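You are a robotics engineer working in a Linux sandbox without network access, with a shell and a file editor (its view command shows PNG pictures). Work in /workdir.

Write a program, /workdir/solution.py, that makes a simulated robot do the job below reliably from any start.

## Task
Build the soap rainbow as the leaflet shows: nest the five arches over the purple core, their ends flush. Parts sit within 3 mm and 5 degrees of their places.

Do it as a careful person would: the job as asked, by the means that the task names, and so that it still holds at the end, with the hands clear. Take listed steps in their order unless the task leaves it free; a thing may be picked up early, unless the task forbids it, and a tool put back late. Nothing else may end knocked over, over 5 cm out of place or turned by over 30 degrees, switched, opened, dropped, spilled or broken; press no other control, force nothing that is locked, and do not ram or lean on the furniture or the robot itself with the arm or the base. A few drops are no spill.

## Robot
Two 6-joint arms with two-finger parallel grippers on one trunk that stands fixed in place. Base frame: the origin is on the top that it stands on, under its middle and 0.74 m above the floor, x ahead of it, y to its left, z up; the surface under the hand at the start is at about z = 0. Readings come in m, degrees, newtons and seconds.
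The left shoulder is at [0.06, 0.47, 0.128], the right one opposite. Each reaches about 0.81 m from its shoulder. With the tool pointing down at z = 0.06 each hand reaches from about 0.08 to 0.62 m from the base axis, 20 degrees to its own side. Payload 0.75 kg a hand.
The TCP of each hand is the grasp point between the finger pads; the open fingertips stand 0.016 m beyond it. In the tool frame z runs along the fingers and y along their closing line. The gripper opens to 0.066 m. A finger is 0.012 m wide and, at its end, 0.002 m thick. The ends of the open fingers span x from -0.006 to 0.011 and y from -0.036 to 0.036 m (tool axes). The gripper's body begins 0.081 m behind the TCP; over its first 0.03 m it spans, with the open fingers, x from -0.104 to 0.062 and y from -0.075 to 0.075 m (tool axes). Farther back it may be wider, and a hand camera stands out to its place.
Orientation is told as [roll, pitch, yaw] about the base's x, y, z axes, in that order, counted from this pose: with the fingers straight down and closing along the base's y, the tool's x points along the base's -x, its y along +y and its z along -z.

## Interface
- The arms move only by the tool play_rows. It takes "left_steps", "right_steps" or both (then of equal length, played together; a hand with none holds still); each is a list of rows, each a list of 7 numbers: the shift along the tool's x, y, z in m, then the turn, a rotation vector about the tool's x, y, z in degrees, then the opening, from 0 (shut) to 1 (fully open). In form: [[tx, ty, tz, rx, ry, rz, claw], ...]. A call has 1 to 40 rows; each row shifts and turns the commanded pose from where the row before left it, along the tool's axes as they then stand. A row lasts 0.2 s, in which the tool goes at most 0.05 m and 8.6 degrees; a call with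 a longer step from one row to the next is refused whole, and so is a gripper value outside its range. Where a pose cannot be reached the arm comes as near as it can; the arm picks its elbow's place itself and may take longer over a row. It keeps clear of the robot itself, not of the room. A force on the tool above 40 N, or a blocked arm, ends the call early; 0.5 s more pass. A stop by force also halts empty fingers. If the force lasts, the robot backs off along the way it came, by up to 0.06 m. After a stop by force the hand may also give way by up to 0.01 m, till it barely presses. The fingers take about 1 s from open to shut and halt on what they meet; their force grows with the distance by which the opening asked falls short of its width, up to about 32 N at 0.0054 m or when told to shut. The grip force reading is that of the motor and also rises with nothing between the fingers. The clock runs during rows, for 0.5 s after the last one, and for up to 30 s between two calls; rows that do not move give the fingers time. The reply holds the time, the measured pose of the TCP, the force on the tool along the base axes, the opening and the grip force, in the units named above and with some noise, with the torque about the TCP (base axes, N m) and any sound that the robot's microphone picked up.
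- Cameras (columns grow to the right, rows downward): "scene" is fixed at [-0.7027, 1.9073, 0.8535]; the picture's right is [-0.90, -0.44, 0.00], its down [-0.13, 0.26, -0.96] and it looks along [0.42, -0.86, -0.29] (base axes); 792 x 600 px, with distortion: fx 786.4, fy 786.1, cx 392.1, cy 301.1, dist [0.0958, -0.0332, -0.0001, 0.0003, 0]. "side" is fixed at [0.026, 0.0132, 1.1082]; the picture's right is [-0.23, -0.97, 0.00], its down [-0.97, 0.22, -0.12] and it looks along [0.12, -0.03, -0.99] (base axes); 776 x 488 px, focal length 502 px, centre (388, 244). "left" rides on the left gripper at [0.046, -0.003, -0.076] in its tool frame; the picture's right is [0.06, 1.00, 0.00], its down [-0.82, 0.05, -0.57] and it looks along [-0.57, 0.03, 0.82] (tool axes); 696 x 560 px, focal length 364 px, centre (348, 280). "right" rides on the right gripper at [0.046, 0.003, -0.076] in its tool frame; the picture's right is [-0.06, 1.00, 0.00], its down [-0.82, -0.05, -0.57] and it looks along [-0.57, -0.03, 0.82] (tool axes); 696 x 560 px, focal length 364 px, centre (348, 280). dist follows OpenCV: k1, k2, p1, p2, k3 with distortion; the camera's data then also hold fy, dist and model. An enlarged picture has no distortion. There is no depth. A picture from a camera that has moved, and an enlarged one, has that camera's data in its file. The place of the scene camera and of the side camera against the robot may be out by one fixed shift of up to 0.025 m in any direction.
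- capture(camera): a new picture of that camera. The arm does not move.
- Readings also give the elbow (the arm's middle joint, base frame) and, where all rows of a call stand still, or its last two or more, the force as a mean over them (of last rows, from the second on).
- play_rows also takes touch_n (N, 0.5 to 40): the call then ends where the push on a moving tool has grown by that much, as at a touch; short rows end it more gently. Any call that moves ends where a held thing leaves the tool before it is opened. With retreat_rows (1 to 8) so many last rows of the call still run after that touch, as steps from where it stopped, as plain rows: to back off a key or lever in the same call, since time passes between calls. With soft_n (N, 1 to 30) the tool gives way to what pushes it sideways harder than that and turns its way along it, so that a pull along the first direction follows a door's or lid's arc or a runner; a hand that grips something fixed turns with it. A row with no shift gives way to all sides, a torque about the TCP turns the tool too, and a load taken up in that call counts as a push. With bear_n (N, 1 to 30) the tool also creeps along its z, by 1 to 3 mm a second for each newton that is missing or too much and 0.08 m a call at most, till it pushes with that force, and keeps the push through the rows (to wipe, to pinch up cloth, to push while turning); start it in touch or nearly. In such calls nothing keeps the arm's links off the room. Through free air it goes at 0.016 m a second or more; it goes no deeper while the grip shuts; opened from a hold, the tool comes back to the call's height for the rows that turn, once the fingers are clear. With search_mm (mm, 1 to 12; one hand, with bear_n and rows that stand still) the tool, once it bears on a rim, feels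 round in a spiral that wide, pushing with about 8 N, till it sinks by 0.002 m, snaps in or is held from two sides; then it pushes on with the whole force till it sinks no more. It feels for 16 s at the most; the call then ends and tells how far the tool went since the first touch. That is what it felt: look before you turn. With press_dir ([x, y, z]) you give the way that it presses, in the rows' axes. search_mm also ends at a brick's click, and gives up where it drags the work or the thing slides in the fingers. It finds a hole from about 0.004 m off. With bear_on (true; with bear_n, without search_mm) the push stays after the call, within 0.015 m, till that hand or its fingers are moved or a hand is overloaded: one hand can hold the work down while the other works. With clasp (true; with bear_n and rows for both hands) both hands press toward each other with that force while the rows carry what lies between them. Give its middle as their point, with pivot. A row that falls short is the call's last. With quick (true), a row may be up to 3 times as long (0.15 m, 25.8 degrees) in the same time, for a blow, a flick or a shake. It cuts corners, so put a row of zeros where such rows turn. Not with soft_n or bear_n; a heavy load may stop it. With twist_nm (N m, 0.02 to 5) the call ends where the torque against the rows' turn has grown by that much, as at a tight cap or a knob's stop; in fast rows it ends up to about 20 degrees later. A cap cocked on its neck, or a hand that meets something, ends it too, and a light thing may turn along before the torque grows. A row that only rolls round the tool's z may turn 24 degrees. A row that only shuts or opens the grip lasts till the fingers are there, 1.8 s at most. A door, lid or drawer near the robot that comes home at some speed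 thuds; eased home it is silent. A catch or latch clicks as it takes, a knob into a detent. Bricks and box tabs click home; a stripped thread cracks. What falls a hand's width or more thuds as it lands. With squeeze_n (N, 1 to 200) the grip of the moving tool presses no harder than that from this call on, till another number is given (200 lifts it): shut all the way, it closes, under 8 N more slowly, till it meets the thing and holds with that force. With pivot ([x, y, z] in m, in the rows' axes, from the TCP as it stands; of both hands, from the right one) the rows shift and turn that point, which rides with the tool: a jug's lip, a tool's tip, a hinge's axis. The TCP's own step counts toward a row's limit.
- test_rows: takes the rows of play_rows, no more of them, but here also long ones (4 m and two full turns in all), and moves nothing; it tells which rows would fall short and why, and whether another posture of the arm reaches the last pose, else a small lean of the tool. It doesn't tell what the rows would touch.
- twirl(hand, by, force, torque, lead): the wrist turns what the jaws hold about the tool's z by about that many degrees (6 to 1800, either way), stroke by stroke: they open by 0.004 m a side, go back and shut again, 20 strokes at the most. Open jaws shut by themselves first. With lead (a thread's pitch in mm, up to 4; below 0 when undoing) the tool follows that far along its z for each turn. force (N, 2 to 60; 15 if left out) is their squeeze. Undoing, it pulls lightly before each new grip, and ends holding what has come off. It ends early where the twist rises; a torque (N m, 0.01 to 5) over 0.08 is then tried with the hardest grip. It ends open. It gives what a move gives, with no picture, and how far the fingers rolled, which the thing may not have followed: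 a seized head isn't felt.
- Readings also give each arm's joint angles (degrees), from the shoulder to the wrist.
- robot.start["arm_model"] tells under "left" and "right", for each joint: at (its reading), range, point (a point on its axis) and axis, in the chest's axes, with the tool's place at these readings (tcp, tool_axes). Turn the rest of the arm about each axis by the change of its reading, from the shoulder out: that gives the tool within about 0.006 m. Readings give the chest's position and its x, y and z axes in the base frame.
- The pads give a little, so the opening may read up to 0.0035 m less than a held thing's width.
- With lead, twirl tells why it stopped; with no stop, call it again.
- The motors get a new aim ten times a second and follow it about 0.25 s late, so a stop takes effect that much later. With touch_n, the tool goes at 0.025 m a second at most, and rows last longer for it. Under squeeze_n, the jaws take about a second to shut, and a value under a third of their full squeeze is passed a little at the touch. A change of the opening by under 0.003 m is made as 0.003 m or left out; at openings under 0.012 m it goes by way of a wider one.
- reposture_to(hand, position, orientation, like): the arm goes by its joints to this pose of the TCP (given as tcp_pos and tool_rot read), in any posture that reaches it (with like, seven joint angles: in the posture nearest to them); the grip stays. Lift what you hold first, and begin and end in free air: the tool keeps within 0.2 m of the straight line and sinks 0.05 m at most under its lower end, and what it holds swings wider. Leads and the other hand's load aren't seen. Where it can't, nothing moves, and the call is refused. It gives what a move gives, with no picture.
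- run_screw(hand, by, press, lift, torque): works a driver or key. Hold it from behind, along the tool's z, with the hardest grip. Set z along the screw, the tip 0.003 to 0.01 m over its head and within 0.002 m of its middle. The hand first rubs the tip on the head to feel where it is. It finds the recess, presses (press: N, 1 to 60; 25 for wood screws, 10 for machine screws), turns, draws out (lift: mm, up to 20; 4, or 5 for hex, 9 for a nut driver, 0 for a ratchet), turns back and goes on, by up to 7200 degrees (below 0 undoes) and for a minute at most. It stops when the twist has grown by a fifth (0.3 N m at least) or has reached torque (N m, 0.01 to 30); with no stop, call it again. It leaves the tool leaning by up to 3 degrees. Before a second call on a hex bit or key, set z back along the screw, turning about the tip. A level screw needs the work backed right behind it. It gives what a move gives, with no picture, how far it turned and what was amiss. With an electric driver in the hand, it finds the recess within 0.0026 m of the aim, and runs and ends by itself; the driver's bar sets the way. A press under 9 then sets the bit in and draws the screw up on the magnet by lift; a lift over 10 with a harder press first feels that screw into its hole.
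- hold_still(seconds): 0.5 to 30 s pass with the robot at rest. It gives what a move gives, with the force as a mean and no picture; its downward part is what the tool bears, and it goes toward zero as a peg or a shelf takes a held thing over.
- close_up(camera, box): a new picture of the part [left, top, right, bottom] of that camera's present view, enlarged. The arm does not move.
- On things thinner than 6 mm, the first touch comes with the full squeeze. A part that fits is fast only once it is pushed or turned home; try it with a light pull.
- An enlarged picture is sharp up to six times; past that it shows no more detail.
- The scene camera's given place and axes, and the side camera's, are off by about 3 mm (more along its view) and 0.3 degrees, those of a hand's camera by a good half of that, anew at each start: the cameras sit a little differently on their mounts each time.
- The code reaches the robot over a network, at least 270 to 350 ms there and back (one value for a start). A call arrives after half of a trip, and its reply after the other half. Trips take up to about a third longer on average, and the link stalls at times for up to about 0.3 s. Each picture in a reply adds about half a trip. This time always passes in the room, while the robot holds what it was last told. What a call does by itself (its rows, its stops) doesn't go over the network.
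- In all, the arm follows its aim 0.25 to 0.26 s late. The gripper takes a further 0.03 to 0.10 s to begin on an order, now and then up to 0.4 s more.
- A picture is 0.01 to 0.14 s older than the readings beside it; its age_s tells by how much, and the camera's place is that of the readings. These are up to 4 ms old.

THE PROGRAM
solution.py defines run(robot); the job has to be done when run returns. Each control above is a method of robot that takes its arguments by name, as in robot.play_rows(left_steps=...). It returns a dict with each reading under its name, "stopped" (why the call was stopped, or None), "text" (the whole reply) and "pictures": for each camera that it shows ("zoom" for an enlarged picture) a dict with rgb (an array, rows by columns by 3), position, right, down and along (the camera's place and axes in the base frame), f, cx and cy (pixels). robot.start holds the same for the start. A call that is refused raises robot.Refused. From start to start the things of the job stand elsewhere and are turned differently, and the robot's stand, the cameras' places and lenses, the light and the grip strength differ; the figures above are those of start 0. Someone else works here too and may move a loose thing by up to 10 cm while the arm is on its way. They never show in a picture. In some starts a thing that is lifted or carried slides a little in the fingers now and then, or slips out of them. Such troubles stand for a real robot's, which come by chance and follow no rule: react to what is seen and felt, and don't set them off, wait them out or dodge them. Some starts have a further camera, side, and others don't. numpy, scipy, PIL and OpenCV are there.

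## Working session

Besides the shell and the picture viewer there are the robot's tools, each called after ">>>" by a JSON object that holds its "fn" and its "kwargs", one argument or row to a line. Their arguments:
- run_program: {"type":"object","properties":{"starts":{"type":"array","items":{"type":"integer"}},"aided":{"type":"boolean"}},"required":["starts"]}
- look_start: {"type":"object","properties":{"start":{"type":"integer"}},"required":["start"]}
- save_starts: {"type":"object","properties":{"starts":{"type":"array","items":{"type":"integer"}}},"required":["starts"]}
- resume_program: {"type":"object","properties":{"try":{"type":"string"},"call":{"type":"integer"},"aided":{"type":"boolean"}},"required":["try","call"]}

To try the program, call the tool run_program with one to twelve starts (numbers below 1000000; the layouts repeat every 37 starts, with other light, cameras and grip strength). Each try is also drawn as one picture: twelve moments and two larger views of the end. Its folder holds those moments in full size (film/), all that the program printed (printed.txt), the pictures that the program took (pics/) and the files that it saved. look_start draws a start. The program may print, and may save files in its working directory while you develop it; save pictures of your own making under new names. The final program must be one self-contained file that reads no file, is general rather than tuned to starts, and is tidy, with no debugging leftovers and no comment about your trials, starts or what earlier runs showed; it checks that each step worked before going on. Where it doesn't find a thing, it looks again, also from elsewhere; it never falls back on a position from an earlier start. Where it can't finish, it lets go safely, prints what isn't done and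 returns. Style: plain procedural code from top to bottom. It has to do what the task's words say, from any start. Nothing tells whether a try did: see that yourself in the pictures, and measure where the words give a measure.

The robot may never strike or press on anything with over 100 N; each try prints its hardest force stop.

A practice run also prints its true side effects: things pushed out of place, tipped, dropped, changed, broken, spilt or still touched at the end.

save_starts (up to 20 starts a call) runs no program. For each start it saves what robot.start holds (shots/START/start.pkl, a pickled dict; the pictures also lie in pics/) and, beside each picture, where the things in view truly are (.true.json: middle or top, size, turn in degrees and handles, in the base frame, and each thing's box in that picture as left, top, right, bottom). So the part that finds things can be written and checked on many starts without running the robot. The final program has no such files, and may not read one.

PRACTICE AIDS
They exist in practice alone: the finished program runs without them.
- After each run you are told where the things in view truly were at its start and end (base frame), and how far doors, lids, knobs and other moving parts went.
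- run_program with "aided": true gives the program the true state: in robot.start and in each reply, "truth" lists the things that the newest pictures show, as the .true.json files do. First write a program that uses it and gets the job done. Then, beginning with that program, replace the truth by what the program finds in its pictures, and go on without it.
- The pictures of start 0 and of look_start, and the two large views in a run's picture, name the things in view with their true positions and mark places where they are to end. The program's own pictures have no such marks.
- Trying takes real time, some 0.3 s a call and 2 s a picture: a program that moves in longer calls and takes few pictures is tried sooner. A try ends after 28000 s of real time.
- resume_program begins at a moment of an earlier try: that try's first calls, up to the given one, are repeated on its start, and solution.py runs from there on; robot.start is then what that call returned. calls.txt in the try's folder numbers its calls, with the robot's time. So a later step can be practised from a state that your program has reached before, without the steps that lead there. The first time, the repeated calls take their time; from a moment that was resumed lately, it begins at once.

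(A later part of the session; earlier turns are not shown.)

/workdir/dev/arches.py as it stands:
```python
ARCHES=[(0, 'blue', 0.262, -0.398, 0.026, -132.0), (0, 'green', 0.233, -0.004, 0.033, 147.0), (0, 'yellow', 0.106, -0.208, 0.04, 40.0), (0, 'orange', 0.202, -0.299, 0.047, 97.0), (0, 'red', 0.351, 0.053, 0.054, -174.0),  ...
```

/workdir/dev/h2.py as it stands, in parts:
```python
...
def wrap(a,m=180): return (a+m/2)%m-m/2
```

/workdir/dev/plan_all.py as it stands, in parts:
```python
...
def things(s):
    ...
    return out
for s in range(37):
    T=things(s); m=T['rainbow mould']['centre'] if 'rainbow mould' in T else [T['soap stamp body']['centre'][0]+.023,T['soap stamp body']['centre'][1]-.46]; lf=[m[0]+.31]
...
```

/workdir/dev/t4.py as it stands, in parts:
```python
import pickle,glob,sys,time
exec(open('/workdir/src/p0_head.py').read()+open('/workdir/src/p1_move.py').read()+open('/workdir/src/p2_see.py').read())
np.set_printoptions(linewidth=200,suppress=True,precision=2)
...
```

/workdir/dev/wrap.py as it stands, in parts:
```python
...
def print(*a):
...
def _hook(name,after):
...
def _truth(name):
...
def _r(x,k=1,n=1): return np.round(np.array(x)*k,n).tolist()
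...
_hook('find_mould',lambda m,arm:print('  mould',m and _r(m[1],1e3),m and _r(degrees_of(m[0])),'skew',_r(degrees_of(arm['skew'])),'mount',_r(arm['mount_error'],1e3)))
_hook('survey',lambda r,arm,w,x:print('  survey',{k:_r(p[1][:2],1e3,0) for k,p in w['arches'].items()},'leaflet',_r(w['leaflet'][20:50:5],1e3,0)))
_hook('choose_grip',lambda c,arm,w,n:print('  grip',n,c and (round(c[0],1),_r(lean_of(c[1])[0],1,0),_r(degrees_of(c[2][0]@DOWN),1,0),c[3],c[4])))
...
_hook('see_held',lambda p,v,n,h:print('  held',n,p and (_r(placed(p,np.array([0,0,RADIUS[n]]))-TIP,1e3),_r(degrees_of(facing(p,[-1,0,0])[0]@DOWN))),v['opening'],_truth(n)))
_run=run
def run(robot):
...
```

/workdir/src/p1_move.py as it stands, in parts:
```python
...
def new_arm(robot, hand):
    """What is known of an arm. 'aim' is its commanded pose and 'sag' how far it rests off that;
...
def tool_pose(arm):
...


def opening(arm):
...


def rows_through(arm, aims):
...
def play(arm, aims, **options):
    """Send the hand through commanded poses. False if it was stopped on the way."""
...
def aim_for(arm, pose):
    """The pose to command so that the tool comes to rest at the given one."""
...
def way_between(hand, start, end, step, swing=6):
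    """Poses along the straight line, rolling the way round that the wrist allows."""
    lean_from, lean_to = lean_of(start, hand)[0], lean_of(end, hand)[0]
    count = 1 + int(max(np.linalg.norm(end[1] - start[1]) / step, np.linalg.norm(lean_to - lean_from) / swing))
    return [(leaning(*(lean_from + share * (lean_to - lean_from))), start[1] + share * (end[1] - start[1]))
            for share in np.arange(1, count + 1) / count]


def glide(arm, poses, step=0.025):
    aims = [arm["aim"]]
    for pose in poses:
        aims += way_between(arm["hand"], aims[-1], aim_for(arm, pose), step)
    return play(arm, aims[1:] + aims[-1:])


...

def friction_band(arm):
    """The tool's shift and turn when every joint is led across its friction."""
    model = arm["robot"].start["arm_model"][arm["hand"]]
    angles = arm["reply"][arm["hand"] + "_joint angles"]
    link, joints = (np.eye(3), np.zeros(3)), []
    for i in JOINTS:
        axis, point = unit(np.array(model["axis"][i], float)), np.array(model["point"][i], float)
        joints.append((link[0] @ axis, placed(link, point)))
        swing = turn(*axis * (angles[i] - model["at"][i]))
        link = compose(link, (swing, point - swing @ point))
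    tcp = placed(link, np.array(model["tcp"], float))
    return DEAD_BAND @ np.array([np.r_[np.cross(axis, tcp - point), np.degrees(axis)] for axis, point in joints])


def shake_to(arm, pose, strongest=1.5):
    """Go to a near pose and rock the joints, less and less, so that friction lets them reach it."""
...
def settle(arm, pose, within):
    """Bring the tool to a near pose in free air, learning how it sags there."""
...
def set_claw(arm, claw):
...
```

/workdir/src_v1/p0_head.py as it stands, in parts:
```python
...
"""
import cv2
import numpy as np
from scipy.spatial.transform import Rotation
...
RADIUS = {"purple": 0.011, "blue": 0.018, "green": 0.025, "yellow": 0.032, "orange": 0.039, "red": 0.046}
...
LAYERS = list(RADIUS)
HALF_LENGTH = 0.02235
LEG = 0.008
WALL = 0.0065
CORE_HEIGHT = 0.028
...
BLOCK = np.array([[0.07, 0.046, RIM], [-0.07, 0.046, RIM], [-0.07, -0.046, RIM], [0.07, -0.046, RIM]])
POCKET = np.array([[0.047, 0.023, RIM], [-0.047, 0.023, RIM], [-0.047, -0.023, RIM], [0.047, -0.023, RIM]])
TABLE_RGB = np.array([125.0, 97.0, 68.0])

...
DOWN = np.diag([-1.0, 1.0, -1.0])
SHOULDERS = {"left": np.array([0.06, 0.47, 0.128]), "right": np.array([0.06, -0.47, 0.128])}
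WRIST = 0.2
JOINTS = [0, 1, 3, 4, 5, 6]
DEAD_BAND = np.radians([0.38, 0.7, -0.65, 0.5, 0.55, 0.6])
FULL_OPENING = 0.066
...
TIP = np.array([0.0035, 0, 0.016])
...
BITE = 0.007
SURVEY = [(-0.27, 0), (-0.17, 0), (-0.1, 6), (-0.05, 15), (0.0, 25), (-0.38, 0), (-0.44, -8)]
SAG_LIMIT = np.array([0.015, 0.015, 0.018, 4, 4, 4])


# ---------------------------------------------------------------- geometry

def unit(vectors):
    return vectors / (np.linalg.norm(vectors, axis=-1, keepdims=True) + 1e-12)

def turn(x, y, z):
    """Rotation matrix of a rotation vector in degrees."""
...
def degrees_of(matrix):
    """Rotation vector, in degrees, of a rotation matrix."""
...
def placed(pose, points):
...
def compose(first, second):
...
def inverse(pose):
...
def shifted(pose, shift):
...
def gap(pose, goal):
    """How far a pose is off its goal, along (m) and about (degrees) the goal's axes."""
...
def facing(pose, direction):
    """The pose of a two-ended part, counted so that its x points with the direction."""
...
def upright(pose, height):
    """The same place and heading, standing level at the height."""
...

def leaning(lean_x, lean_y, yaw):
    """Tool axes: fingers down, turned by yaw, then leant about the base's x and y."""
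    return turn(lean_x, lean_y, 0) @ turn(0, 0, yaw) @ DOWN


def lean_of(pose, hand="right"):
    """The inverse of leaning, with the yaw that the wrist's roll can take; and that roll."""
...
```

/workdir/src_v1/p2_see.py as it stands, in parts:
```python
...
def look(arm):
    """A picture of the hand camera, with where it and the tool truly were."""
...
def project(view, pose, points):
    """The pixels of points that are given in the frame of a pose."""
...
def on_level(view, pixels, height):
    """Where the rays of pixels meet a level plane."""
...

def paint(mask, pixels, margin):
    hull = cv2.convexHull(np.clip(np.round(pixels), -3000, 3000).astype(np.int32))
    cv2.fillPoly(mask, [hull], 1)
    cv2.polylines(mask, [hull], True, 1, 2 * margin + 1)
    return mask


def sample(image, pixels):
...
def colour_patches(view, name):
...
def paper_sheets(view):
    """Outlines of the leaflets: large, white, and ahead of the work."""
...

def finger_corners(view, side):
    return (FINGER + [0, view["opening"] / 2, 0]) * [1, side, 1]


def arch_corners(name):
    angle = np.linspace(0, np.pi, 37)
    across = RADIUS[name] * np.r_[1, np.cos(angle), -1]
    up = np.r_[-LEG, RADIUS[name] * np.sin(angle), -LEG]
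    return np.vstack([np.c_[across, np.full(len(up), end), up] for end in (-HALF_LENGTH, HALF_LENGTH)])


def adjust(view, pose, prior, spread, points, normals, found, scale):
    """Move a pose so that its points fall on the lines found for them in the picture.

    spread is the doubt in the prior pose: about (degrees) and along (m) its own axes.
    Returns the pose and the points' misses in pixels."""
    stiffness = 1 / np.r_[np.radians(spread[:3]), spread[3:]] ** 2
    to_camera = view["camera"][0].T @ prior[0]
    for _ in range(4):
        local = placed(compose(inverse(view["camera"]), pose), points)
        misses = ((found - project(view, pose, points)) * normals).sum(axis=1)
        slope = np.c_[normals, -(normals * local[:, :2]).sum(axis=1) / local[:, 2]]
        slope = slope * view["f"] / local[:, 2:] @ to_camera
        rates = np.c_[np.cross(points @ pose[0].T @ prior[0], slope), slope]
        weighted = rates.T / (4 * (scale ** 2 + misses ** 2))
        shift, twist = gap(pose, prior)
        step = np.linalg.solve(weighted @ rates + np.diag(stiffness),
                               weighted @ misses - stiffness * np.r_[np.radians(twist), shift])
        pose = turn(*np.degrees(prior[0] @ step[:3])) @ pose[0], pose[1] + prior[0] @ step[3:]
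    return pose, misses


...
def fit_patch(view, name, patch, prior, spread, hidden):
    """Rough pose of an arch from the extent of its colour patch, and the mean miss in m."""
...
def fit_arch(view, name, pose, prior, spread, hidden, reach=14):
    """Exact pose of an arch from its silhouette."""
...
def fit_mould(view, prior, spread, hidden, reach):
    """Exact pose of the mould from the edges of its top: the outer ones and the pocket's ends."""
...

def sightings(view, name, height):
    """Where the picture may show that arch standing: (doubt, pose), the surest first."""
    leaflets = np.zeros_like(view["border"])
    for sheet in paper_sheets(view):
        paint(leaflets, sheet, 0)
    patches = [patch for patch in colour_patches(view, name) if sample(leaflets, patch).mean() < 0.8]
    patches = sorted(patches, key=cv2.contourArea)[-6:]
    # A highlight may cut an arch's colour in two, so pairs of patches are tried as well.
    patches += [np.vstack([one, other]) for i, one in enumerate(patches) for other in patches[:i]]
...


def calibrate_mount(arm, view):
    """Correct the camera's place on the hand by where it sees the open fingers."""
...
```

View /workdir/v/s.png

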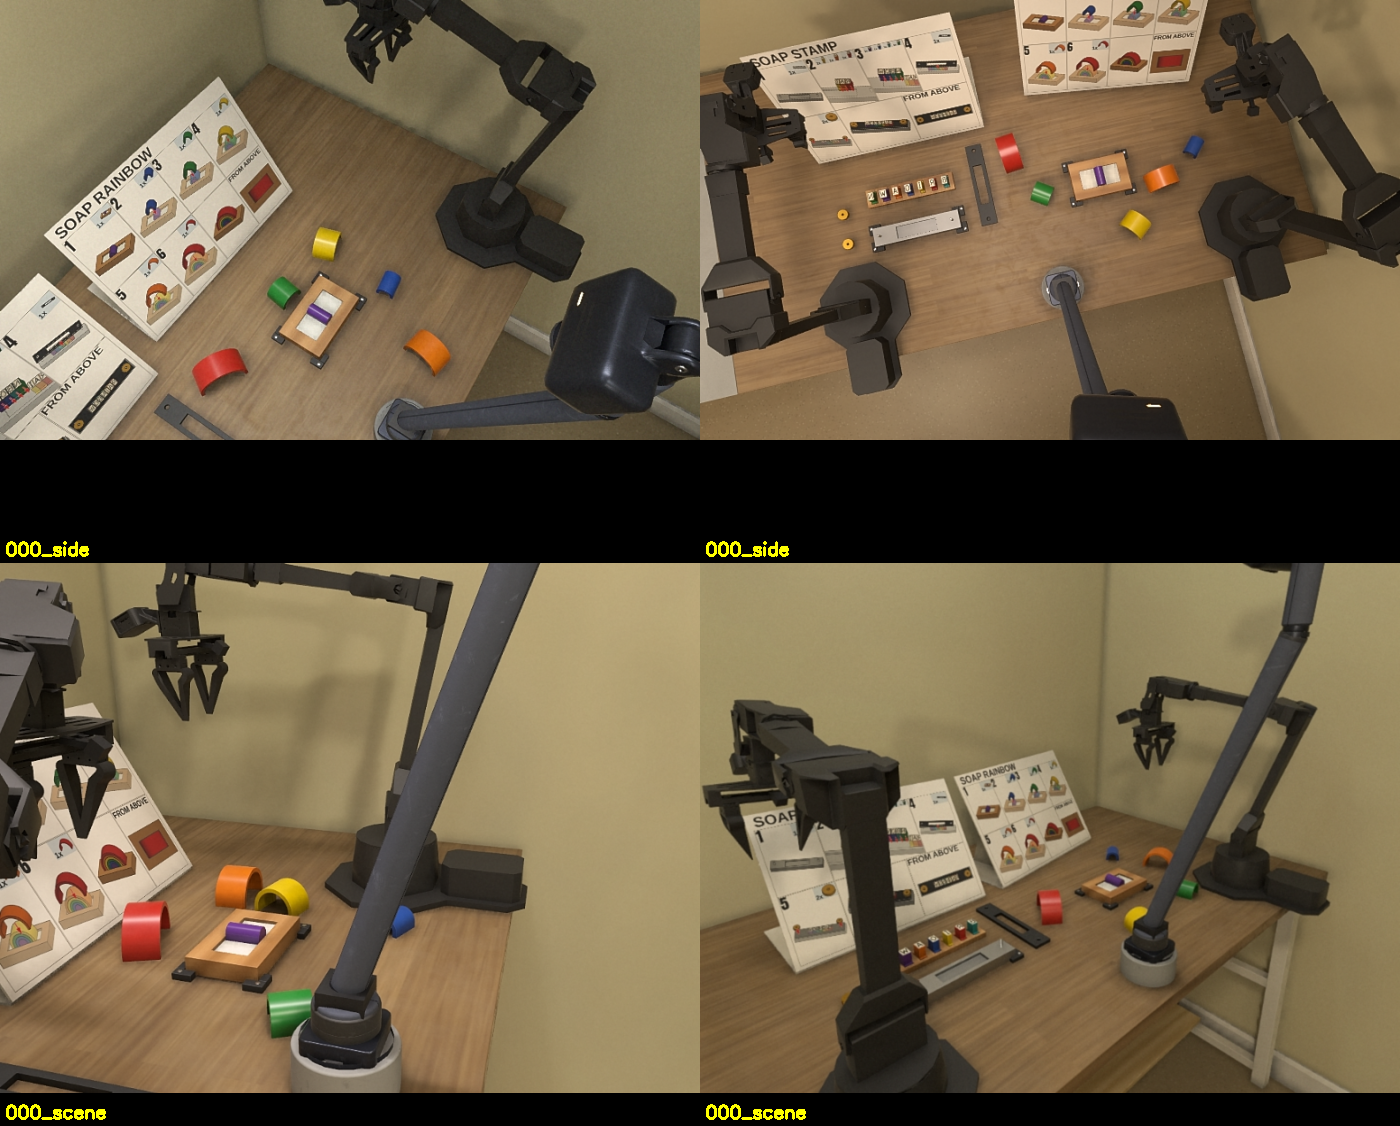

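```bash
cd /workdir && python3 - <<'E'
def sub(f,a,b):
    s=open(f).read(); assert s.count(a)==1,(f,a,s.count(a)); open(f,'w').write(s.replace(a,b))
f='src/p0_head.py'
sub(f,'import cv2\n','from itertools import product\n\nimport cv2\n')
sub(f,'''TABLE_RGB =''','''CLAMPS = BLOCK * [1.23, 1.26, 0] + [0, 0, 0.014 - CORE_HEIGHT]
TABLE_RGB =''')
sub(f,'WRIST = 0.2\n','LINK = 0.303\nWRIST = 0.2\n')
sub(f,'''SAG_LIMIT = np.array([0.015, 0.015, 0.018, 4, 4, 4])
''','''SAG_LIMIT = np.array([0.015, 0.015, 0.018, 4, 4, 4])
TRAVEL_HEIGHT = 0.14

# The height map of the table, and what it costs to come within a margin of anything on it.
CELL, CELLS, MAP_CORNER = 0.0025, 480, np.array([-0.3, -0.8])
MARGIN_COSTS = [(0.012, 4), (0.008, 10), (0.004, 40), (0.001, np.inf)]
''')
sub(f,'''def leaning(lean_x''','''def levelled(pose):
    """A pose that is nearly square to the table, made exactly so."""
    axes, place = pose
    up = max([*axes.T, *-axes.T], key=lambda axis: axis[2])
    return (turn(*np.degrees(np.cross(up, [0, 0, 1]))) @ axes if up[2] > 0.98 else axes), place


def backed(pose, distance):
    return shifted(pose, -distance * pose[0][:, 2])


def leaning(lean_x''')
sub(f,'def lean_of(pose, hand="right")','def lean_of(hand, pose)')
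s=open(f).read().rstrip('\n')+'''


def arch_corners(name):
    """Points along the two outer rims of an arch."""
    angle = np.linspace(0, np.pi, 37)
    across = RADIUS[name] * np.r_[1, np.cos(angle), -1]
    up = np.r_[-LEG, RADIUS[name] * np.sin(angle), -LEG]
    return np.vstack([np.c_[across, np.full(len(up), end), up] for end in (-HALF_LENGTH, HALF_LENGTH)])


def arch_pieces(name):
    """An arch cut into convex pieces, each given by its eight corners."""
    outer = arch_corners(name).reshape(2, -1, 3)[:, np.r_[0, 1:38:3, 38]]
    inner = outer * [1 - WALL / RADIUS[name], 1, 1]
    inner[:, 1:-1, 2] *= 1 - WALL / RADIUS[name]
    rims = np.vstack([outer, inner])
    return np.vstack([rims[:, :-1], rims[:, 1:]]).swapaxes(0, 1)


def grounded(name, pose):
    """An arch that is at or near the table's height, set exactly on it."""
    lowest = placed(levelled(pose), arch_corners(name))[:, 2].min()
    return shifted(levelled(pose), [0, 0, -lowest if lowest < 0.011 else 0])
'''
open(f,'w').write(s)

f='src/p1_move.py'
sub(f,'lean_of(start, hand)[0], lean_of(end, hand)[0]','lean_of(hand, start)[0], lean_of(hand, end)[0]')
s=open(f).read()
a=s.index('def glide('); b=s.index('def friction_band')
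s=s[:a]+'''def wrist_room(hand, pose):
    """How far (m) a commanded pose is inside the arm's bounds: the wrist neither too near, too far,
    across the trunk nor overbent, and the elbow not out to the side, where a wall may be."""
    mirror = [1, 1 if hand == "right" else -1, 1]
    wrist = (backed(pose, WRIST)[1] - SHOULDERS[hand]) * mirror
    out, span = np.linalg.norm(wrist[:2]), np.linalg.norm(wrist)
    rise = np.arctan2(wrist[2], out) + np.arccos(min(span / (2 * LINK), 1))
    elbow = LINK * np.r_[np.cos(rise) * wrist[:2] / out, np.sin(rise)]
    bend = np.arccos(unit(wrist - elbow) @ (pose[0][:, 2] * mirror))
    return min(out - 0.165, 0.582 - span, wrist[0] + 0.005 - 0.245 * wrist[1],
               (np.radians(128) - bend) * WRIST, elbow[1] + 0.06)


def eased(hand, pose):
    """A pose on the way, leant just so far that it comes within the arm's bounds."""
    middle = SHOULDERS[hand] + [0.25, 0.25 if hand == "right" else -0.25, 0]
    poses = [pose]
    while wrist_room(hand, pose) < 0.003 and len(poses) < 50 and pose[0][2, 2] < -0.6:
        towards = unit((middle - backed(pose, WRIST)[1]) * [1, 1, 0])
        pose = turn(*np.cross([0, 0, 1], towards)) @ pose[0], pose[1]
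        poses.append(pose)
    return max(poses, key=lambda pose: wrist_room(hand, pose))


def glide(arm, poses, step=0.025):
    hand, aims = arm["hand"], [arm["aim"]]
    for pose in poses:
        for aim in way_between(hand, aims[-1], aim_for(arm, pose), step):
            aims += way_between(hand, aims[-1], eased(hand, aim), 0.04, 7)
    return play(arm, aims[1:] + aims[-1:])


def travel(arm, pose, height=TRAVEL_HEIGHT):
    """Up to the height, across, and down to the pose."""
    axes, place = tool_pose(arm)
    rise = [(axes, np.r_[place[:2], height])] if place[2] < height - 0.015 else []
    above = [(pose[0], np.r_[pose[1][:2], height])] if pose[1][2] < height else []
    return glide(arm, rise + above + [pose])


'''+s[b:]
open(f,'w').write(s)

f='src/p2_see.py'
s=open(f).read()
a=s.index('def arch_corners'); b=s.index('def adjust')
s=s[:a]+s[b:]
s=s.replace('''def paint(mask, pixels, margin):
    hull = cv2.convexHull(np.clip(np.round(pixels), -3000, 3000).astype(np.int32))
    cv2.fillPoly(mask, [hull], 1)
    cv2.polylines(mask, [hull], True, 1, 2 * margin + 1)
    return mask''','''def paint(image, pixels, margin, value=1):
    hull = cv2.convexHull(np.clip(np.round(pixels), -3000, 3000).astype(np.int32))
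    cv2.fillPoly(image, [hull], value)
    cv2.polylines(image, [hull], True, value, 2 * margin + 1)
    return image''')
s=s.replace('''def calibrate_mount(''','''def overlap(view, name, pose, patches):
    """How well an arch at a pose covers its colour patches, and nothing else: 0 to 1."""
    seen, drawn = np.zeros((2, *view["border"].shape), np.uint8)
    cv2.fillPoly(seen, patches, 1)
    for piece in project(view, pose, arch_pieces(name)):
        paint(drawn, piece, 0)
    shown = view["fingers"] == 0
    return np.count_nonzero(seen & drawn & shown) / (1 + np.count_nonzero((seen | drawn) & shown))


def any_pose(views, name, place):
    """The pose of an arch that lies near the place in any way at all, from several views; or None."""
    seen = []
    for view in views:
        patches = [patch for patch in loose_patches(view, name)
                   if np.linalg.norm(on_level(view, patch.mean(axis=0), place[2]) - place) < 0.13]
        if patches:
            largest = max(patches, key=cv2.contourArea)
            size = 2 * RADIUS[name] * view["f"] / np.linalg.norm(view["camera"][1] - place)
            seen.append((view, [patch for patch in patches
                                if np.linalg.norm(patch.mean(axis=0) - largest.mean(axis=0)) < 0.7 * size]))
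    guesses, wide, narrow = [], [25] * 3 + [0.03] * 3, [1] * 3 + [0.002] * 3
    for view, patches in seen:
        outline, fits = np.vstack(patches), []
        middle = on_level(view, (outline.min(axis=0) + outline.max(axis=0)) / 2, place[2])
        for (roll, pitch), yaw in product([(0, 0), (0, 55), (0, 115), (0, 180), (45, 0), (90, 0), (135, 0)], range(0, 360, 45)):
            axes = turn(0, 0, yaw) @ turn(roll, pitch, 0)
            start = axes, middle - axes[:, 2] * (RADIUS[name] - LEG) / 2
            fits.append(fit_patch(view, name, outline, start, wide, view["fingers"])[0])
        fits.sort(key=lambda pose: -overlap(view, name, pose, patches))
        guesses += [fit_arch(view, name, pose, pose, wide, view["fingers"], 8)[0] for pose in fits[:8]]
    scores = [sorted(overlap(view, name, fit_patch(view, name, np.vstack(patches), pose, narrow, view["fingers"])[0], patches)
                     for view, patches in seen) for pose in guesses]
    best = max(range(len(guesses)), key=lambda i: sum(scores[i]), default=None)
    return guesses[best] if len(seen) > 1 and scores[best][-2] > 0.55 else None


def calibrate_mount(''')
s=s.replace('''def sightings(view, name, height):
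    """Where the picture may show that arch standing: (doubt, pose), the surest first."""
    leaflets = np.zeros_like(view["border"])
    for sheet in paper_sheets(view):
        paint(leaflets, sheet, 0)
    patches = [patch for patch in colour_patches(view, name) if sample(leaflets, patch).mean() < 0.8]
    patches = sorted(patches, key=cv2.contourArea)[-6:]
''','''def sightings(view, name, height):
    """Where the picture may show that arch standing: (doubt, pose), the surest first."""
    patches = sorted(loose_patches(view, name), key=cv2.contourArea)[-6:]
''')
s=s.replace('''def finger_corners(''','''def loose_patches(view, name):
    """The patches of a colour that are not printed on a leaflet."""
    leaflets = np.zeros_like(view["border"])
    for sheet in paper_sheets(view):
        paint(leaflets, sheet, 0)
    return [patch for patch in colour_patches(view, name) if sample(leaflets, patch).mean() < 0.8]


def finger_corners(''')
open(f,'w').write(s)
E
cat > src/p3_plan.py <<'E'


# ---------------------------------------------------------------- planning

def hand_points(claw):
    """Points on the fingers and on the underside of the gripper's body, in the tool frame."""
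    fingers = [[x, side * (claw * FULL_OPENING / 2 + out), TIP[2] - back]
               for back in np.linspace(0, 0.08, 9) for side in (-1, 1) for out in (0, 0.002 + back / 2)
               for x in (-0.002 - back / 6, 0.009 + back / 5)]
    body = [[x, y, -0.081] for x in np.linspace(-0.104, 0.062, 10) for y in np.linspace(-0.075, 0.075, 9)]
    return np.array(fingers + body)


def cells_of(points):
    return tuple(np.clip((points[:, :2] - MAP_CORNER) / CELL, 0, CELLS - 1).astype(int).T)


def height_maps(world, but=None):
    """For each margin, the heights that keep a point so far from all on the table but one arch."""
    ahead = MAP_CORNER[0] + CELL * np.arange(CELLS)[:, None]
    heights = np.float32(np.maximum(2 * (ahead - world["leaflet"]), 0))
    pieces = [placed(world["mould"], part) for part in (CLAMPS, BLOCK)]
    for name, pose in {**world["arches"], world["top"]: world["mould"]}.items():
        if name != but:
            pieces += list(placed(pose, arch_pieces(name)))
    for piece in sorted(pieces, key=lambda piece: piece[:, 2].max()):
        paint(heights, np.transpose(cells_of(piece)[::-1]), 0, piece[:, 2].max())
    maps = []
    for margin, _ in MARGIN_COSTS:
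        disc = cv2.getStructuringElement(cv2.MORPH_ELLIPSE, (2 * round(margin / CELL) + 1,) * 2)
        maps.append(cv2.dilate(heights + (heights > 0) * np.float32(margin / 2), disc) + margin / 2)
    return maps


def crowding(maps, points):
    """The cost of having these points close to, or in, the table and what stands on it."""
    cells = cells_of(points)
    return sum(cost for heights, (_, cost) in zip(maps, MARGIN_COSTS) if np.any(points[:, 2] < heights[cells]))


def stands_free(maps, name, pose):
    """The cost of standing an arch at a pose on the table, by how near its neighbours are."""
    points = placed(pose, np.vstack([arch_corners(name)[::3] * [1, share, 1] for share in (1, 0.3)]))
    return crowding(maps, points * [1, 1, 0] + [0, 0, 0.01])


def pose_cost(arm, maps, pose, hand):
    """The cost of working at a pose with the hand's points; infinite where that cannot be."""
    if pose[0][2, 2] > -0.62:
        return np.inf
    aim = aim_for(arm, pose)
    if min(wrist_room(arm["hand"], backed(aim, distance)) for distance in (0, 0.02)) < 0.01:
        return np.inf
    if abs(lean_of(arm["hand"], aim)[1]) > 160:
        return np.inf
    return crowding(maps, placed(pose, hand))


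def robot_agrees(arm, poses):
    """Ask the robot itself whether it can get to the poses, one after the other, from above."""
    hand, aims = arm["hand"], [arm["aim"]]
    for pose in [(poses[0][0], np.r_[poses[0][1][:2], TRAVEL_HEIGHT])] + poses:
        aims += [eased(hand, aim) for aim in way_between(hand, aims[-1], aim_for(arm, pose), 0.1, 30)]
    return "every row is in reach" in arm["robot"].test_rows(**rows_through(arm, aims[1:]))["text"]


def first_possible(arm, choices):
    """The cheapest choice whose poses the arm can reach, or None."""
    choices = sorted((choice for choice in choices if choice["cost"] < np.inf), key=lambda choice: choice["cost"])
    return next((choice for choice in choices[:80] if robot_agrees(arm, choice["poses"])), None)


def end_grip(name, flip, pitch, roll):
    """A finger on each end of the crown. Square, it can nest the arch; pitched, move it;
    rolled, the soap would squirt out, so it can only twist the arch round on the table."""
    use = "nest" if roll == 0 and abs(pitch) <= 7 else "move" if abs(roll) <= 8 else "twist"
    axes = turn(0, 0, flip) @ turn(0, pitch, 0) @ turn(roll, 0, 0) @ DOWN
    beyond = BITE + 0.004 * (use == "move") - WALL / 2 + HALF_LENGTH * abs(np.sin(np.radians(roll)))
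    return {"pose": (axes, [0, 0, RADIUS[name] - WALL / 2] + axes @ ([0, 0, beyond] - TIP)), "use": use,
            "cost": {"nest": 0, "move": 25, "twist": 60}[use] + 0.7 * abs(pitch) + 1.5 * abs(roll),
            "claws": (1.0, 0.85), "rest": np.eye(3)}


def side_grip(name, leg, flip, angle):
    """The fingers across a small arch (leg 0) or on one leg of a large one, coming at an angle from
    the crown towards an end. 'rest' is the best way in which the arch can then be put down."""
    axes = turn(-angle, 0, 0) @ turn(0, 0, 90 + flip) @ DOWN
    from_crown = abs(angle) <= 45
    tip = np.array([leg * (RADIUS[name] - WALL / 2), 0.008 * np.sin(np.radians(angle)),
                    np.interp(abs(angle), [0, 45, 90, 180], [-0.005, -0.0015, -0.003, 0.003])])
    around = np.eye(3)
    if leg and from_crown:
        around, tip[1:] = turn(0, -13 * leg, 0), [0.013 * np.sign(angle), -0.005]
    tipped = 0 if from_crown else 90 * np.sign(angle) if abs(angle) <= 135 else 180
    return {"pose": (around @ axes, around @ (tip - axes @ TIP)), "use": "move",
            "cost": 30 + 70 * abs(leg) + 0.7 * abs(angle) + 1.5 * abs(tipped),
            "claws": (0.4,) if leg else (min(1.0, (2 * RADIUS[name] + 0.018) / FULL_OPENING),), "rest": turn(tipped, 0, 0)}


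def grips_on(name):
    """All the grips on an arch with which it can also be put down; the cheapest first."""
    grips = [end_grip(name, *angles) for angles in product((0, 180), range(-42, 43, 7), range(-32, 33, 4))]
    legs = (0,) if 2 * RADIUS[name] < FULL_OPENING - 0.012 else (-1, 1)
    grips += [side_grip(name, leg, flip, angle) for leg, flip, angle in product(legs, (0, 180), range(-165, 181, 15))
              if leg == 0 or abs(angle) >= 45]
    hands = {claw: hand_points(claw) for grip in grips for claw in grip["claws"][-1:]}
    return sorted((grip for grip in grips if 0.001 < placed(
        compose(grounded(name, (grip["rest"], np.zeros(3))), grip["pose"]), hands[grip["claws"][-1]])[:, 2].min()),
        key=lambda grip: grip["cost"])


def twist_of(arch, pose):
    """The tool's and the arch's poses while the wrist rolls till the fingers' closing line is level."""
    lean = -pose[0][:, 2] @ arch[0]
    swing = (np.degrees(np.arctan2(lean[1], lean[0])) + 90) % 180 - 90
    return [((pose[0] @ turn(0, 0, -angle), pose[1]), (turn(0, 0, angle) @ arch[0], arch[1]))
            for angle in np.linspace(0, swing, 5)[1:]]


def choose_grip(arm, world, name):
    """The best grip on an arch as it lies, with the 'claw' to come with; or None."""
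    maps, arch, choices = height_maps(world, name), world["arches"][name], []
    yaw_now = lean_of(arm["hand"], tool_pose(arm))[0][2]
    grips = grips_on(name)
    hands = {claw: hand_points(claw) for claw in {claw for grip in grips for claw in grip["claws"]}}
    for grip in grips:
        pose = compose(arch, grip["pose"])
        for claw in grip["claws"]:
            cost = grip["cost"] + 6 * (claw < grip["claws"][0]) + pose_cost(arm, maps, pose, hands[claw])
            if cost < np.inf:
                twist = twist_of(arch, pose) if grip["use"] == "twist" else []
                cost += max((pose_cost(arm, maps, tool, hands[0.85]) + stands_free(maps, name, turned)
                             for tool, turned in twist), default=0)
                cost += abs(lean_of(arm["hand"], pose)[0][2] - yaw_now) / 60
                choices.append({**grip, "cost": cost, "claw": claw, "poses": [pose] + [tool for tool, _ in twist]})
    return first_possible(arm, choices)


def choose_spot(arm, world, name, grip, held):
    """A free 'spot' on the table for the held arch, where it can be gripped again in a better way."""
    maps, choices, hand = height_maps(world, name), [], hand_points(grip["claw"])
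    rest = grounded(name, (grip["rest"], np.zeros(3)))
    better = [other for other in grips_on(name) if compose(rest, other["pose"])[0][2, 2] < -0.62][:2]
    better = [(other["pose"], hand_points(other["claws"][0])) for other in better]
    axes, place = tool_pose(arm)
    beside = world["mould"][1][1] + np.arange(-0.34, 0.17, 0.02)
    for x, y, yaw in product(np.arange(0.16, 0.37, 0.02), beside, range(0, 360, 30)):
        spot = turn(0, 0, yaw) @ rest[0], rest[1] + [x, y, 0]
        pose = compose(spot, inverse(held))
        cost = 3 * stands_free(maps, name, spot)
        if cost < 100:
            cost += pose_cost(arm, maps, pose, hand)
        if cost < 100:
            # The arch will not come to stand exactly there, so the next grip needs room all round.
            cost += min(max(pose_cost(arm, maps, shifted(compose(spot, other), off), points)
                            for off in ([-0.01, 0, 0], [0, 0.012, 0], [0, -0.012, 0])) for other, points in better)
            cost += 30 * np.linalg.norm(pose[1] - place) + np.linalg.norm(degrees_of(pose[0] @ axes.T)) / 45
            choices.append({"cost": cost, "poses": [pose], "spot": spot})
    return first_possible(arm, choices)


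def choose_viewpoints(arm, world, place):
    """Three poses from which the camera sees a place from well apart."""
    maps, hand = height_maps(world), hand_points(1.0)
    poses = [backed((leaning(*angles), place), 0.12) for angles in product(*[range(-40, 41, 10)] * 2, range(-90, 270, 45))]
    poses = [pose for pose in poses if pose_cost(arm, maps, pose, hand) == 0 and pose[0][2, 2] < -0.75]
    rays = [unit(place - placed(pose, arm["mount"][1])) for pose in poses]
    yaws = [lean_of(arm["hand"], pose)[0][2] for pose in poses]
    yaw, taken, chosen = lean_of(arm["hand"], tool_pose(arm))[0][2], [], []
    for _ in range(3):
        choice = first_possible(arm, [
            {"cost": ray[2] + abs(turned - yaw) / 900 + 2 * max([ray @ other for other in taken] + [0.7]),
             "poses": [pose], "ray": ray} for pose, ray, turned in zip(poses, rays, yaws)])
        if choice is not None:
            taken.append(choice["ray"])
            chosen += choice["poses"]
    return chosen


def clear_height(arm, world, name, held, goal):
    """The height of the TCP at which the hand and its arch pass over everything on the way to a goal."""
    heights = height_maps(world, name)[0]
    load = np.vstack([hand_points(0.7), placed(held, arch_corners(name))])
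    way = [tool_pose(arm)] + way_between(arm["hand"], tool_pose(arm), goal, 0.01)
    points = np.vstack([placed((axes, place * [1, 1, 0]), load) for axes, place in way])
    return (heights[cells_of(points)] - points[:, 2]).max() + 0.014
E
cat > src/p4_job.py <<'E'


# ---------------------------------------------------------------- finding things

def park_left_arm(robot):
    """Take the left hand out of the right one's way."""
    arm = new_arm(robot, "left")
    for _ in range(3):
        if tool_pose(arm)[1][1] > 0.35:
            break
        glide(arm, [(leaning(0, 0, 0), np.array([0.28, 0.42, 0.25]))])
    return tool_pose(arm)[1][1] > 0.35


def survey_views(arm, x):
    """Pictures from high up, strip by strip over the table."""
    for y, lean in SURVEY:
        travel(arm, (leaning(lean, 0, 90), np.array([x, y, 0.27])))
        yield look(arm)


def turn_skew(arm, correction, mould):
    """Correct the tool's orientation; the mould, as seen from the tool, turns with it."""
    arm["skew"] = correction @ arm["skew"]
    tcp = tool_pose(arm)[1]
    return correction @ mould[0], tcp + correction @ (mould[1] - tcp)


def measure_mould(arm, mould):
    """Look at the mould from close by. That it is level gives the tilt of the tool's readings,
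    and that it stays put while the hand moves along it gives their yaw."""
    seen = []
    for along, height in ((-0.01, 0.15), (-0.04, 0.13), (0.02, 0.13)):
        mould = facing(upright(mould, CORE_HEIGHT), mould[1] - SHOULDERS["right"])
        travel(arm, (mould[0] @ DOWN, placed(mould, np.array([along, 0, height - CORE_HEIGHT]))), 0.13)
        if not seen:
            calibrate_mount(arm, look(arm))
        view = look(arm)
        cores = [pose for _, pose in sightings(view, "purple", CORE_HEIGHT)[:1]]
        fits = [fit_mould(view, upright(guess, guess[1][2]), [5, 5, 5, 0.01, 0.01, 0.01], view["fingers"], 25)
                for guess in cores + [mould]]
        mould, match = max(fits, key=lambda fit: fit[1])
        if match < 0.6:
            return None
        mould = turn_skew(arm, turn(*np.degrees(np.cross(mould[0][:, 2], [0, 0, 1]))), mould)
        seen.append((view["tool"][1], mould[1] - view["tool"][1]))
    moved, looked_moved = seen[2][0] - seen[1][0], seen[1][1] - seen[2][1]
    yaw = np.degrees(np.arcsin(np.cross(unit(looked_moved * [1, 1, 0]), unit(moved * [1, 1, 0]))[2]))
    return facing(turn_skew(arm, turn(0, 0, np.clip(yaw, -8, 8)), mould), mould[1] - SHOULDERS["right"])


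def find_mould(arm):
    """Search for the purple core, and measure the mould around it."""
    travel(arm, (leaning(0, 0, 90), np.array([0.27, SURVEY[0][0], 0.27])))
    arm["gain"] = TABLE_RGB / np.median(look(arm)["rgb"][:200, 200:500], axis=(0, 1))
    for x in (0.27, 0.22, 0.31):
        for view in survey_views(arm, x):
            for doubt, core in sightings(view, "purple", CORE_HEIGHT)[:1]:
                if doubt < 0.009 and core[1][0] < 0.36 and wrist_room("right", (DOWN, core[1])) > 0:
                    mould = measure_mould(arm, core)
                    if mould is not None:
                        return mould
    return None


def survey(arm, world, x):
    """Find the arches that are still loose, and the front edge of the leaflets."""
    best, front = {}, np.ones(CELLS)
    for view in survey_views(arm, x):
        for sheet in paper_sheets(view):
            edge = on_level(view, sheet, 0)
            edge = edge[np.linalg.norm(edge - view["tool"][1], axis=1) < 0.45]
            np.minimum.at(front, cells_of(edge)[1], edge[:, 0])
        for name in LAYERS[LAYERS.index(world["top"]) + 1:]:
            for doubt, pose in sightings(view, name, LEG):
                doubt += 0.004 * sum(other == name and np.linalg.norm(place - pose[1]) < 0.04
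                                     for other, place in world["missed"])
                if doubt < best.get(name, (0.016,))[0] and np.linalg.norm(pose[1] - SHOULDERS["right"]) < 0.74:
                    best[name] = doubt, pose
    world["leaflet"] = cv2.erode(front[None], np.ones((1, 21)))
    world["arches"].update({name: upright(pose, LEG) for name, (_, pose) in best.items()})


def inspect(arm, world, name):
    """Look from several sides for an arch that is not as expected; forget it if it is not about there."""
    place = np.r_[world["arches"].pop(name)[1][:2], 0.03]
    views = []
    for pose in choose_viewpoints(arm, world, place):
        travel(arm, pose)
        views.append(look(arm))
    arch = any_pose(views, name, place)
    if arch is None:
        world["missed"].append((name, place))
    else:
        world["arches"][name] = grounded(name, arch)


def find_again(view, name, guess):
    """The exact pose of an arch that should lie about as guessed, or None."""
    guess = levelled(guess)
    vertical = np.abs(guess[0][2]) > 0.98
    spread = np.r_[np.where(vertical, 12, [3, 1.5, 3] if vertical.any() else 6), np.where(vertical, 0.005, 0.015)]
    fits = [fit_arch(view, name, guess, guess, spread, view["fingers"])]
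    patches = colour_patches(view, name)
    for patch in sorted(patches, key=cv2.contourArea)[-2:]:
        start = fit_patch(view, name, patch, guess, spread, view["fingers"])[0]
        fits.append(fit_arch(view, name, start, (guess[0], start[1]), spread, view["fingers"]))
    fits = [(pose, match) for pose, match in fits if match > 0.6 and abs(pose[1][2] - guess[1][2]) < 0.014]
    return max(fits, key=lambda fit: fit[1])[0] if fits else None


def holding(arm):
    return arm["claw"] == 0 and opening(arm) > 0.003


def see_held(view, name, held):
    """Where the held arch now sits in the tool frame, or None if it is not seen there."""
    prior = compose(view["tool"], held)
    spread = [6, 1.5, 4, 0.005, 0.003, 0.005]
    fits = [fit_arch(view, name, prior, prior, spread, view["border"], 9)]
    if fits[0][1] < 0.75:
        for patch in sorted(colour_patches(view, name), key=cv2.contourArea)[-1:]:
            start = fit_patch(view, name, patch, prior, spread, view["fingers"])[0]
            fits += [fit_arch(view, name, start, prior, spread, view[hidden]) for hidden in ("border", "fingers")]
    pose, match = max(fits, key=lambda fit: fit[1])
    return compose(inverse(view["tool"]), pose) if match > 0.5 else None


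def see_mould(view, world, name, arch):
    """Measure the mould anew by the edges that the hand and the arches leave in view."""
    hidden = paint(view["fingers"].copy(), project(view, arch, arch_corners(name)), 3)
    paint(hidden, project(view, world["mould"], arch_corners(world["top"])), 4)
    mould, match = fit_mould(view, world["mould"], [0.5, 0.5, 0.7, 0.002, 0.003, 0.0015], hidden, 14)
    if match > 0.6:
        world["mould"] = mould
    return match > 0.6


# ---------------------------------------------------------------- handling

def let_go(arm, claw):
    """Open the fingers and draw them back along themselves."""
    set_claw(arm, claw)
    glide(arm, [backed(tool_pose(arm), 0.045)], 0.01)


def approach(arm, world, name):
    """Choose a grip and bring the open hand before it. Returns the grip and the arch as seen from there."""
    for _ in range(3):
        grip = choose_grip(arm, world, name)
        if grip is None:
            break
        arm["claw"] = grip["claw"]
        travel(arm, backed(grip["poses"][0], 0.09))
        arch = find_again(look(arm), name, world["arches"][name])
        if arch is None:
            break
        shift, twist = gap(arch, world["arches"][name])
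        world["arches"][name] = grounded(name, arch)
        room = wrist_room(arm["hand"], aim_for(arm, compose(arch, grip["pose"])))
        if np.linalg.norm(shift) < 0.02 and np.linalg.norm(twist) < 10 and room > 0.006:
            return grip, arch
    return None, None


def straddle(arm, name, grip, arch):
    """Bring the open fingers to their places on the arch, by sight. Returns its pose in the tool frame."""
    if not glide(arm, [backed(compose(arch, grip["pose"]), 0.035)], 0.012):
        return None
    for distance, slack in ((0.028, 0), (0, 1), (0, 1), (0, 1.3), (0, 1.8)):
        if not settle(arm, backed(compose(arch, grip["pose"]), distance), 0.002):
            return None
        view = look(arm)
        before, arch = arch, find_again(view, name, arch)
        if arch is None or np.linalg.norm(arch[1] - before[1]) > 0.012:
            return None
        shift, twist = gap(view["tool"], compose(arch, grip["pose"]))
        if np.all(np.abs(np.r_[shift, twist]) < slack * np.array([0.0025, 0.0025, 0.0012, 2, 3, 2.5])):
            return compose(inverse(view["tool"]), arch)
    return None


def twist_round(arm, world, name):
    """Cage the arch between the fingers, without squeezing, and turn it on the table."""
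    steps = twist_of(world["arches"][name], tool_pose(arm))
    set_claw(arm, (2 * HALF_LENGTH + 0.0015) / FULL_OPENING)
    done = glide(arm, [tool for tool, _ in steps])
    world["arches"][name] = steps[-1][1]
    return done


def carry(arm, world, name, held, pose):
    """Lift the held arch just clear of the rest, and bring the tool to the pose."""
    axes, place = tool_pose(arm)
    height = max(clear_height(arm, world, name, held, pose), place[2])
    return glide(arm, [(axes, np.r_[place[:2], height])], 0.012) and travel(arm, pose, height) and holding(arm)


def set_aside(arm, world, name, grip, held):
    """Stand the held arch on a free spot of the table."""
    choice = choose_spot(arm, world, name, grip, held)
    if choice is None or not carry(arm, world, name, held, shifted(choice["poses"][0], [0, 0, 0.018])):
        return False
    held = see_held(look(arm), name, held) or held
    pose = compose(choice["spot"], inverse(held))
    if not (settle(arm, shifted(pose, [0, 0, 0.01]), 0.003) and shake_to(arm, shifted(pose, [0, 0, -0.002]), 1.0)):
        return False
    world["arches"][name] = choice["spot"]
    return True


def is_seated(arch, mould):
    shift, twist = gap(facing(arch, mould[0][:, 0]), mould)
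    return np.all(np.abs(shift) < [0.0024, 0.0018, 0.0016]) and np.all(np.abs(twist) < [2, 5, 3])


def nest(arm, world, name, held):
    """Lower the held arch over the rainbow and ease it into the pocket, correcting by sight."""
    held = facing(held, [-1, 0, 0])
    height, presses = RADIUS[world["top"]] + LEG + 0.008, 0
    if not carry(arm, world, name, held, compose(shifted(world["mould"], [0, 0, height + 0.005]), inverse(held))):
        return False
    for tried in range(16):
        pose = compose(shifted(world["mould"], [0, 0, height]), inverse(held))
        if not (settle(arm, pose, 0.0015) if height > 0 else shake_to(arm, pose, 1.3)) or not holding(arm):
            return False
        view = look(arm)
        held = see_held(view, name, held)
        if held is None:
            return False
        arch = compose(view["tool"], held)
        see_mould(view, world, name, arch)
        shift, twist = gap(arch, world["mould"])
        print("   nest %s h %.1f" % (name, height * 1e3), np.round(shift * 1e3, 1), np.round(twist, 1))
        slack = 1 + 0.1 * tried
        if height < 0:
            presses += 1
            if is_seated(arch, world["mould"]) or presses == 3:
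                world["arches"][name] = arch
                return True
            height = 0.016
        elif height > 0.016:
            height = 0.016
        elif np.all(np.abs(np.r_[shift[:2], twist]) < slack * np.array([0.002, 0.0007, 1, 3, 0.8])):
            height = -0.002
    return False


def put_down(arm, world, name, held):
    """Lower an arch that is still in the hand onto whatever is under it."""
    points = placed(compose(tool_pose(arm), held), arch_corners(name))
    drop = (points[:, 2] - height_maps(world, name)[-1][cells_of(points)]).min()
    glide(arm, [shifted(tool_pose(arm), [0, 0, -max(drop, 0)])], 0.006)


def move_arch(arm, world, name):
    """Take an arch one step on: into the mould if the grip allows, else to where a better one can be had."""
    grip, arch = approach(arm, world, name)
    if grip is None:
        return False
    held = straddle(arm, name, grip, arch)
    done = False
    if held is not None and grip["use"] == "twist":
        done = twist_round(arm, world, name)
    elif held is not None and set_claw(arm, 0.0) and holding(arm):
        held = see_held(look(arm), name, held)
        if held is not None:
            done = grip["use"] == "nest" and nest(arm, world, name, held)
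            if not done and holding(arm):
                done = set_aside(arm, world, name, grip, held)
            if not done:
                world["arches"][name] = compose(tool_pose(arm), held)
            if not done and holding(arm):
                put_down(arm, world, name, held)
    let_go(arm, grip["claw"])
    return done


def check_seat(arm, world, name):
    """Look, with the hand clear, whether an arch sits in its place."""
    pose = backed(compose(world["mould"], end_grip(name, 0, 0, 0)["pose"]), 0.045)
    arm["claw"] = 1.0
    if opening(arm) < 0.06 or np.linalg.norm(gap(tool_pose(arm), pose)[0]) > 0.02:
        travel(arm, pose)
    view = look(arm)
    arch = find_again(view, name, world["mould"])
    if arch is None or not see_mould(view, world, name, arch):
        return False
    world["arches"][name] = arch
    print("   left %s" % name, np.round(gap(arch, world["mould"])[0] * 1e3, 1), np.round(gap(arch, world["mould"])[1], 1))
    return is_seated(arch, world["mould"])


def add_layer(arm, world, name):
    """Bring one arch to its place, starting over from what is seen whenever a step fails."""
    surveys = 0
    for _ in range(16):
        if name not in world["arches"]:
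            survey(arm, world, (0.27, 0.22, 0.31)[surveys % 3])
            surveys += 1
        elif np.linalg.norm(world["arches"][name][1] - world["mould"][1]) < 0.008 and check_seat(arm, world, name):
            del world["arches"][name]
            world["top"] = name
            return True
        elif not move_arch(arm, world, name):
            print("The", name, "arch is not where it should be; looking for it.")
            arm["claw"] = 1.0
            inspect(arm, world, name)
    return False


def run(robot):
    if not park_left_arm(robot):
        print("Not done: the left arm could not be moved out of the way.")
        return
    arm = new_arm(robot, "right")
    world = {"mould": find_mould(arm), "top": "purple", "arches": {}, "missed": []}
    if world["mould"] is None:
        print("Not done: the mould was not found.")
        return
    for name in LAYERS[1:]:
        if not add_layer(arm, world, name):
            print("Not done:", ", ".join(LAYERS[LAYERS.index(name):]), "not nested.")
            break
    else:
        print("The rainbow is built.")
    travel(arm, (leaning(0, 0, 45), np.array([0.28, -0.35, 0.22])))
E
python3 - <<'E'
s=open('/workdir/dev/wrap.py').read()
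a=s.index("_hook('survey'"); b=s.index("_run=run")
s=s[:a]+'''def _ang(R):
    up=R[2]; return 'yaw%.0f up%s'%(np.degrees(np.arctan2(R[1,0],R[0,0])),_r(up,1,2))
_hook('survey',lambda r,arm,w,x:print('  survey',{k:_r(p[1][:2],1e3,0) for k,p in w['arches'].items()},'leaflet',_r(w['leaflet'][0,160:400:40],1e3,0)))
_hook('choose_grip',lambda c,arm,w,n:print('  grip',n,c and (c['use'],round(float(c['cost'])),'lean',_r(lean_of(arm['hand'],c['poses'][0])[0],1,0),'d',_r(-c['pose'][0][:,2],1,2),'close',_r(c['pose'][0][:,1],1,1),round(c['claw'],2))))
_hook('choose_spot',lambda c,arm,w,n,g,h:print('  spot',n,c and (round(float(c['cost'])),_r(c['spot'][1],1e3,0),_ang(c['spot'][0]),_r(lean_of(arm['hand'],c['poses'][0])[0],1,0))))
def _mid(n,p): return _r(placed(p,np.array([0,0,(RADIUS[n]-LEG)/2])),1e3,0)
_hook('find_again',lambda p,v,n,g:print('  again',n,p and (_mid(n,p),_ang(p[0])),_truth(n)))
_hook('any_pose',lambda p,v,n,g:print('  any',n,p and (_mid(n,p),_ang(p[0])),_truth(n)))
_hook('see_held',lambda p,v,n,h:print('  held',n,p and (_r(gap(p,h)[0],1e3),_r(gap(p,h)[1])),v['opening'],_truth(n)))
'''+s[b:]
open('/workdir/dev/wrap.py','w').write(s)
s=open('/workdir/dev/plan_all.py').read()
s=s[:s.index('for s in range(37)')]+'''import time
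for s in map(int,sys.argv[1:]) if len(sys.argv)>1 else range(37):
    T=things(s); m=T['rainbow mould']['centre'] if 'rainbow mould' in T else [T['soap stamp body']['centre'][0]+.023,T['soap stamp body']['centre'][1]-.46]
    world={'mould':(turn(0,0,90),np.array([m[0],m[1],CORE_HEIGHT])),'top':'purple','leaflet':np.full((1,CELLS),m[0]+.2),
           'arches':{n:(turn(0,0,yaw),np.array([x,y,LEG])) for k,n,x,y,h,yaw in ARCHES if k==s}}
    arm={'pose':(leaning(0,0,90),np.array([.24,-.1,.1])),'hand':'right','sag':np.array([.002,-.002,-.004,0,0,0]),'skew':np.eye(3)}; line=[]
    for n in LAYERS[1:]:
        steps=[]
        for k in range(4):
            c=choose_grip(arm,world,n)
            if c is None: steps.append(f'NONE{np.round(world["arches"][n][1][:2],3)}'); break
            if c['use']=='nest':
                if c['cost']>12: steps.append('sq%.0f'%c['cost'])
                break
            arm['pose']=c['poses'][0]; side=abs(c['pose'][0][0,1])>.9
            if c['use']=='twist':
                world['arches'][n]=twist_of(world['arches'][n],arm['pose'])[-1][1]; steps.append('tw%.0f/%.0f'%(c['cost'],np.degrees(np.arcsin(abs(c['pose'][0][2,1]))))); continue
            sp=choose_spot(arm,world,n,c,inverse(c['pose']))
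            steps.append(('S' if side else 'e')+'%.0f'%c['cost']+('/%.0f'%sp['cost'] if sp else ' NOSPOT'))
            if sp is None: break
            world['arches'][n]=sp['spot']
        if steps: line.append(n[0]+' '+' '.join(steps))
        del world['arches'][n]; world['top']=n
    print(s,'; '.join(line),flush=True)
'''
open('/workdir/dev/plan_all.py','w').write(s)
E
sh mk.sh; (python3 dev/plan_all.py $(seq 0 18) > v/a.txt 2>&1 &  python3 dev/plan_all.py $(seq 19 36) > v/b.txt 2>&1; wait); cat v/a.txt v/b.txt
```

```text
0 y e36/6; r e45/2
1 o e51/5; r e41/4
2 g e42/4; y tw91/20 e41/3
3 g e56/10
4 g e31/6; y tw90/20 e41/4; r e52/4
5 y e36/3
6 r e35/2
7 b e66/3; g S76/25; r e41/5
8 g S65/20; r e41/7
9 b e42/5; y e35/4; r tw90/16 e36/3
10 g e36/1; r e40/4
11 g e42/2; r e37/2
12 b S66/17; g e43/2; r e52/5
13 b e42/7; g e41/5; o e37/2
14 g e35/2
15 g e33/2; r e37/2
16 b e36/5; g S65/21; r e41/3
17 g e46/5; r e40/5
18 
19 b e57/3; g e52/6; r e40/4
20 b S106/20; g e53/7; r e38/2
21 y tw96/24 e46/3; r tw90/20 e41/4
22 g e46/6
23 o e41/5
24 r e61/6
25 g e49/3; y e47/2; r e45/5
26 b tw109/9 e56/9; g e55/4
27 b e41/4; g e48/4; r tw80/12 e36/3
28 g e40/2; y e35/2; r e66/7
29 y e35/3; o e35/2
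30 g e36/4
31 b e42/2; g e45/3; o e35/3
32 b tw105/16 e41/4; y e59/4; r e32/1
33 g e52/3; y tw97/24 e46/3; o e45/5
34 g S67/23
35 r e35/4
36 g e41/7; y e38/2; r tw78/12 e36/4
```

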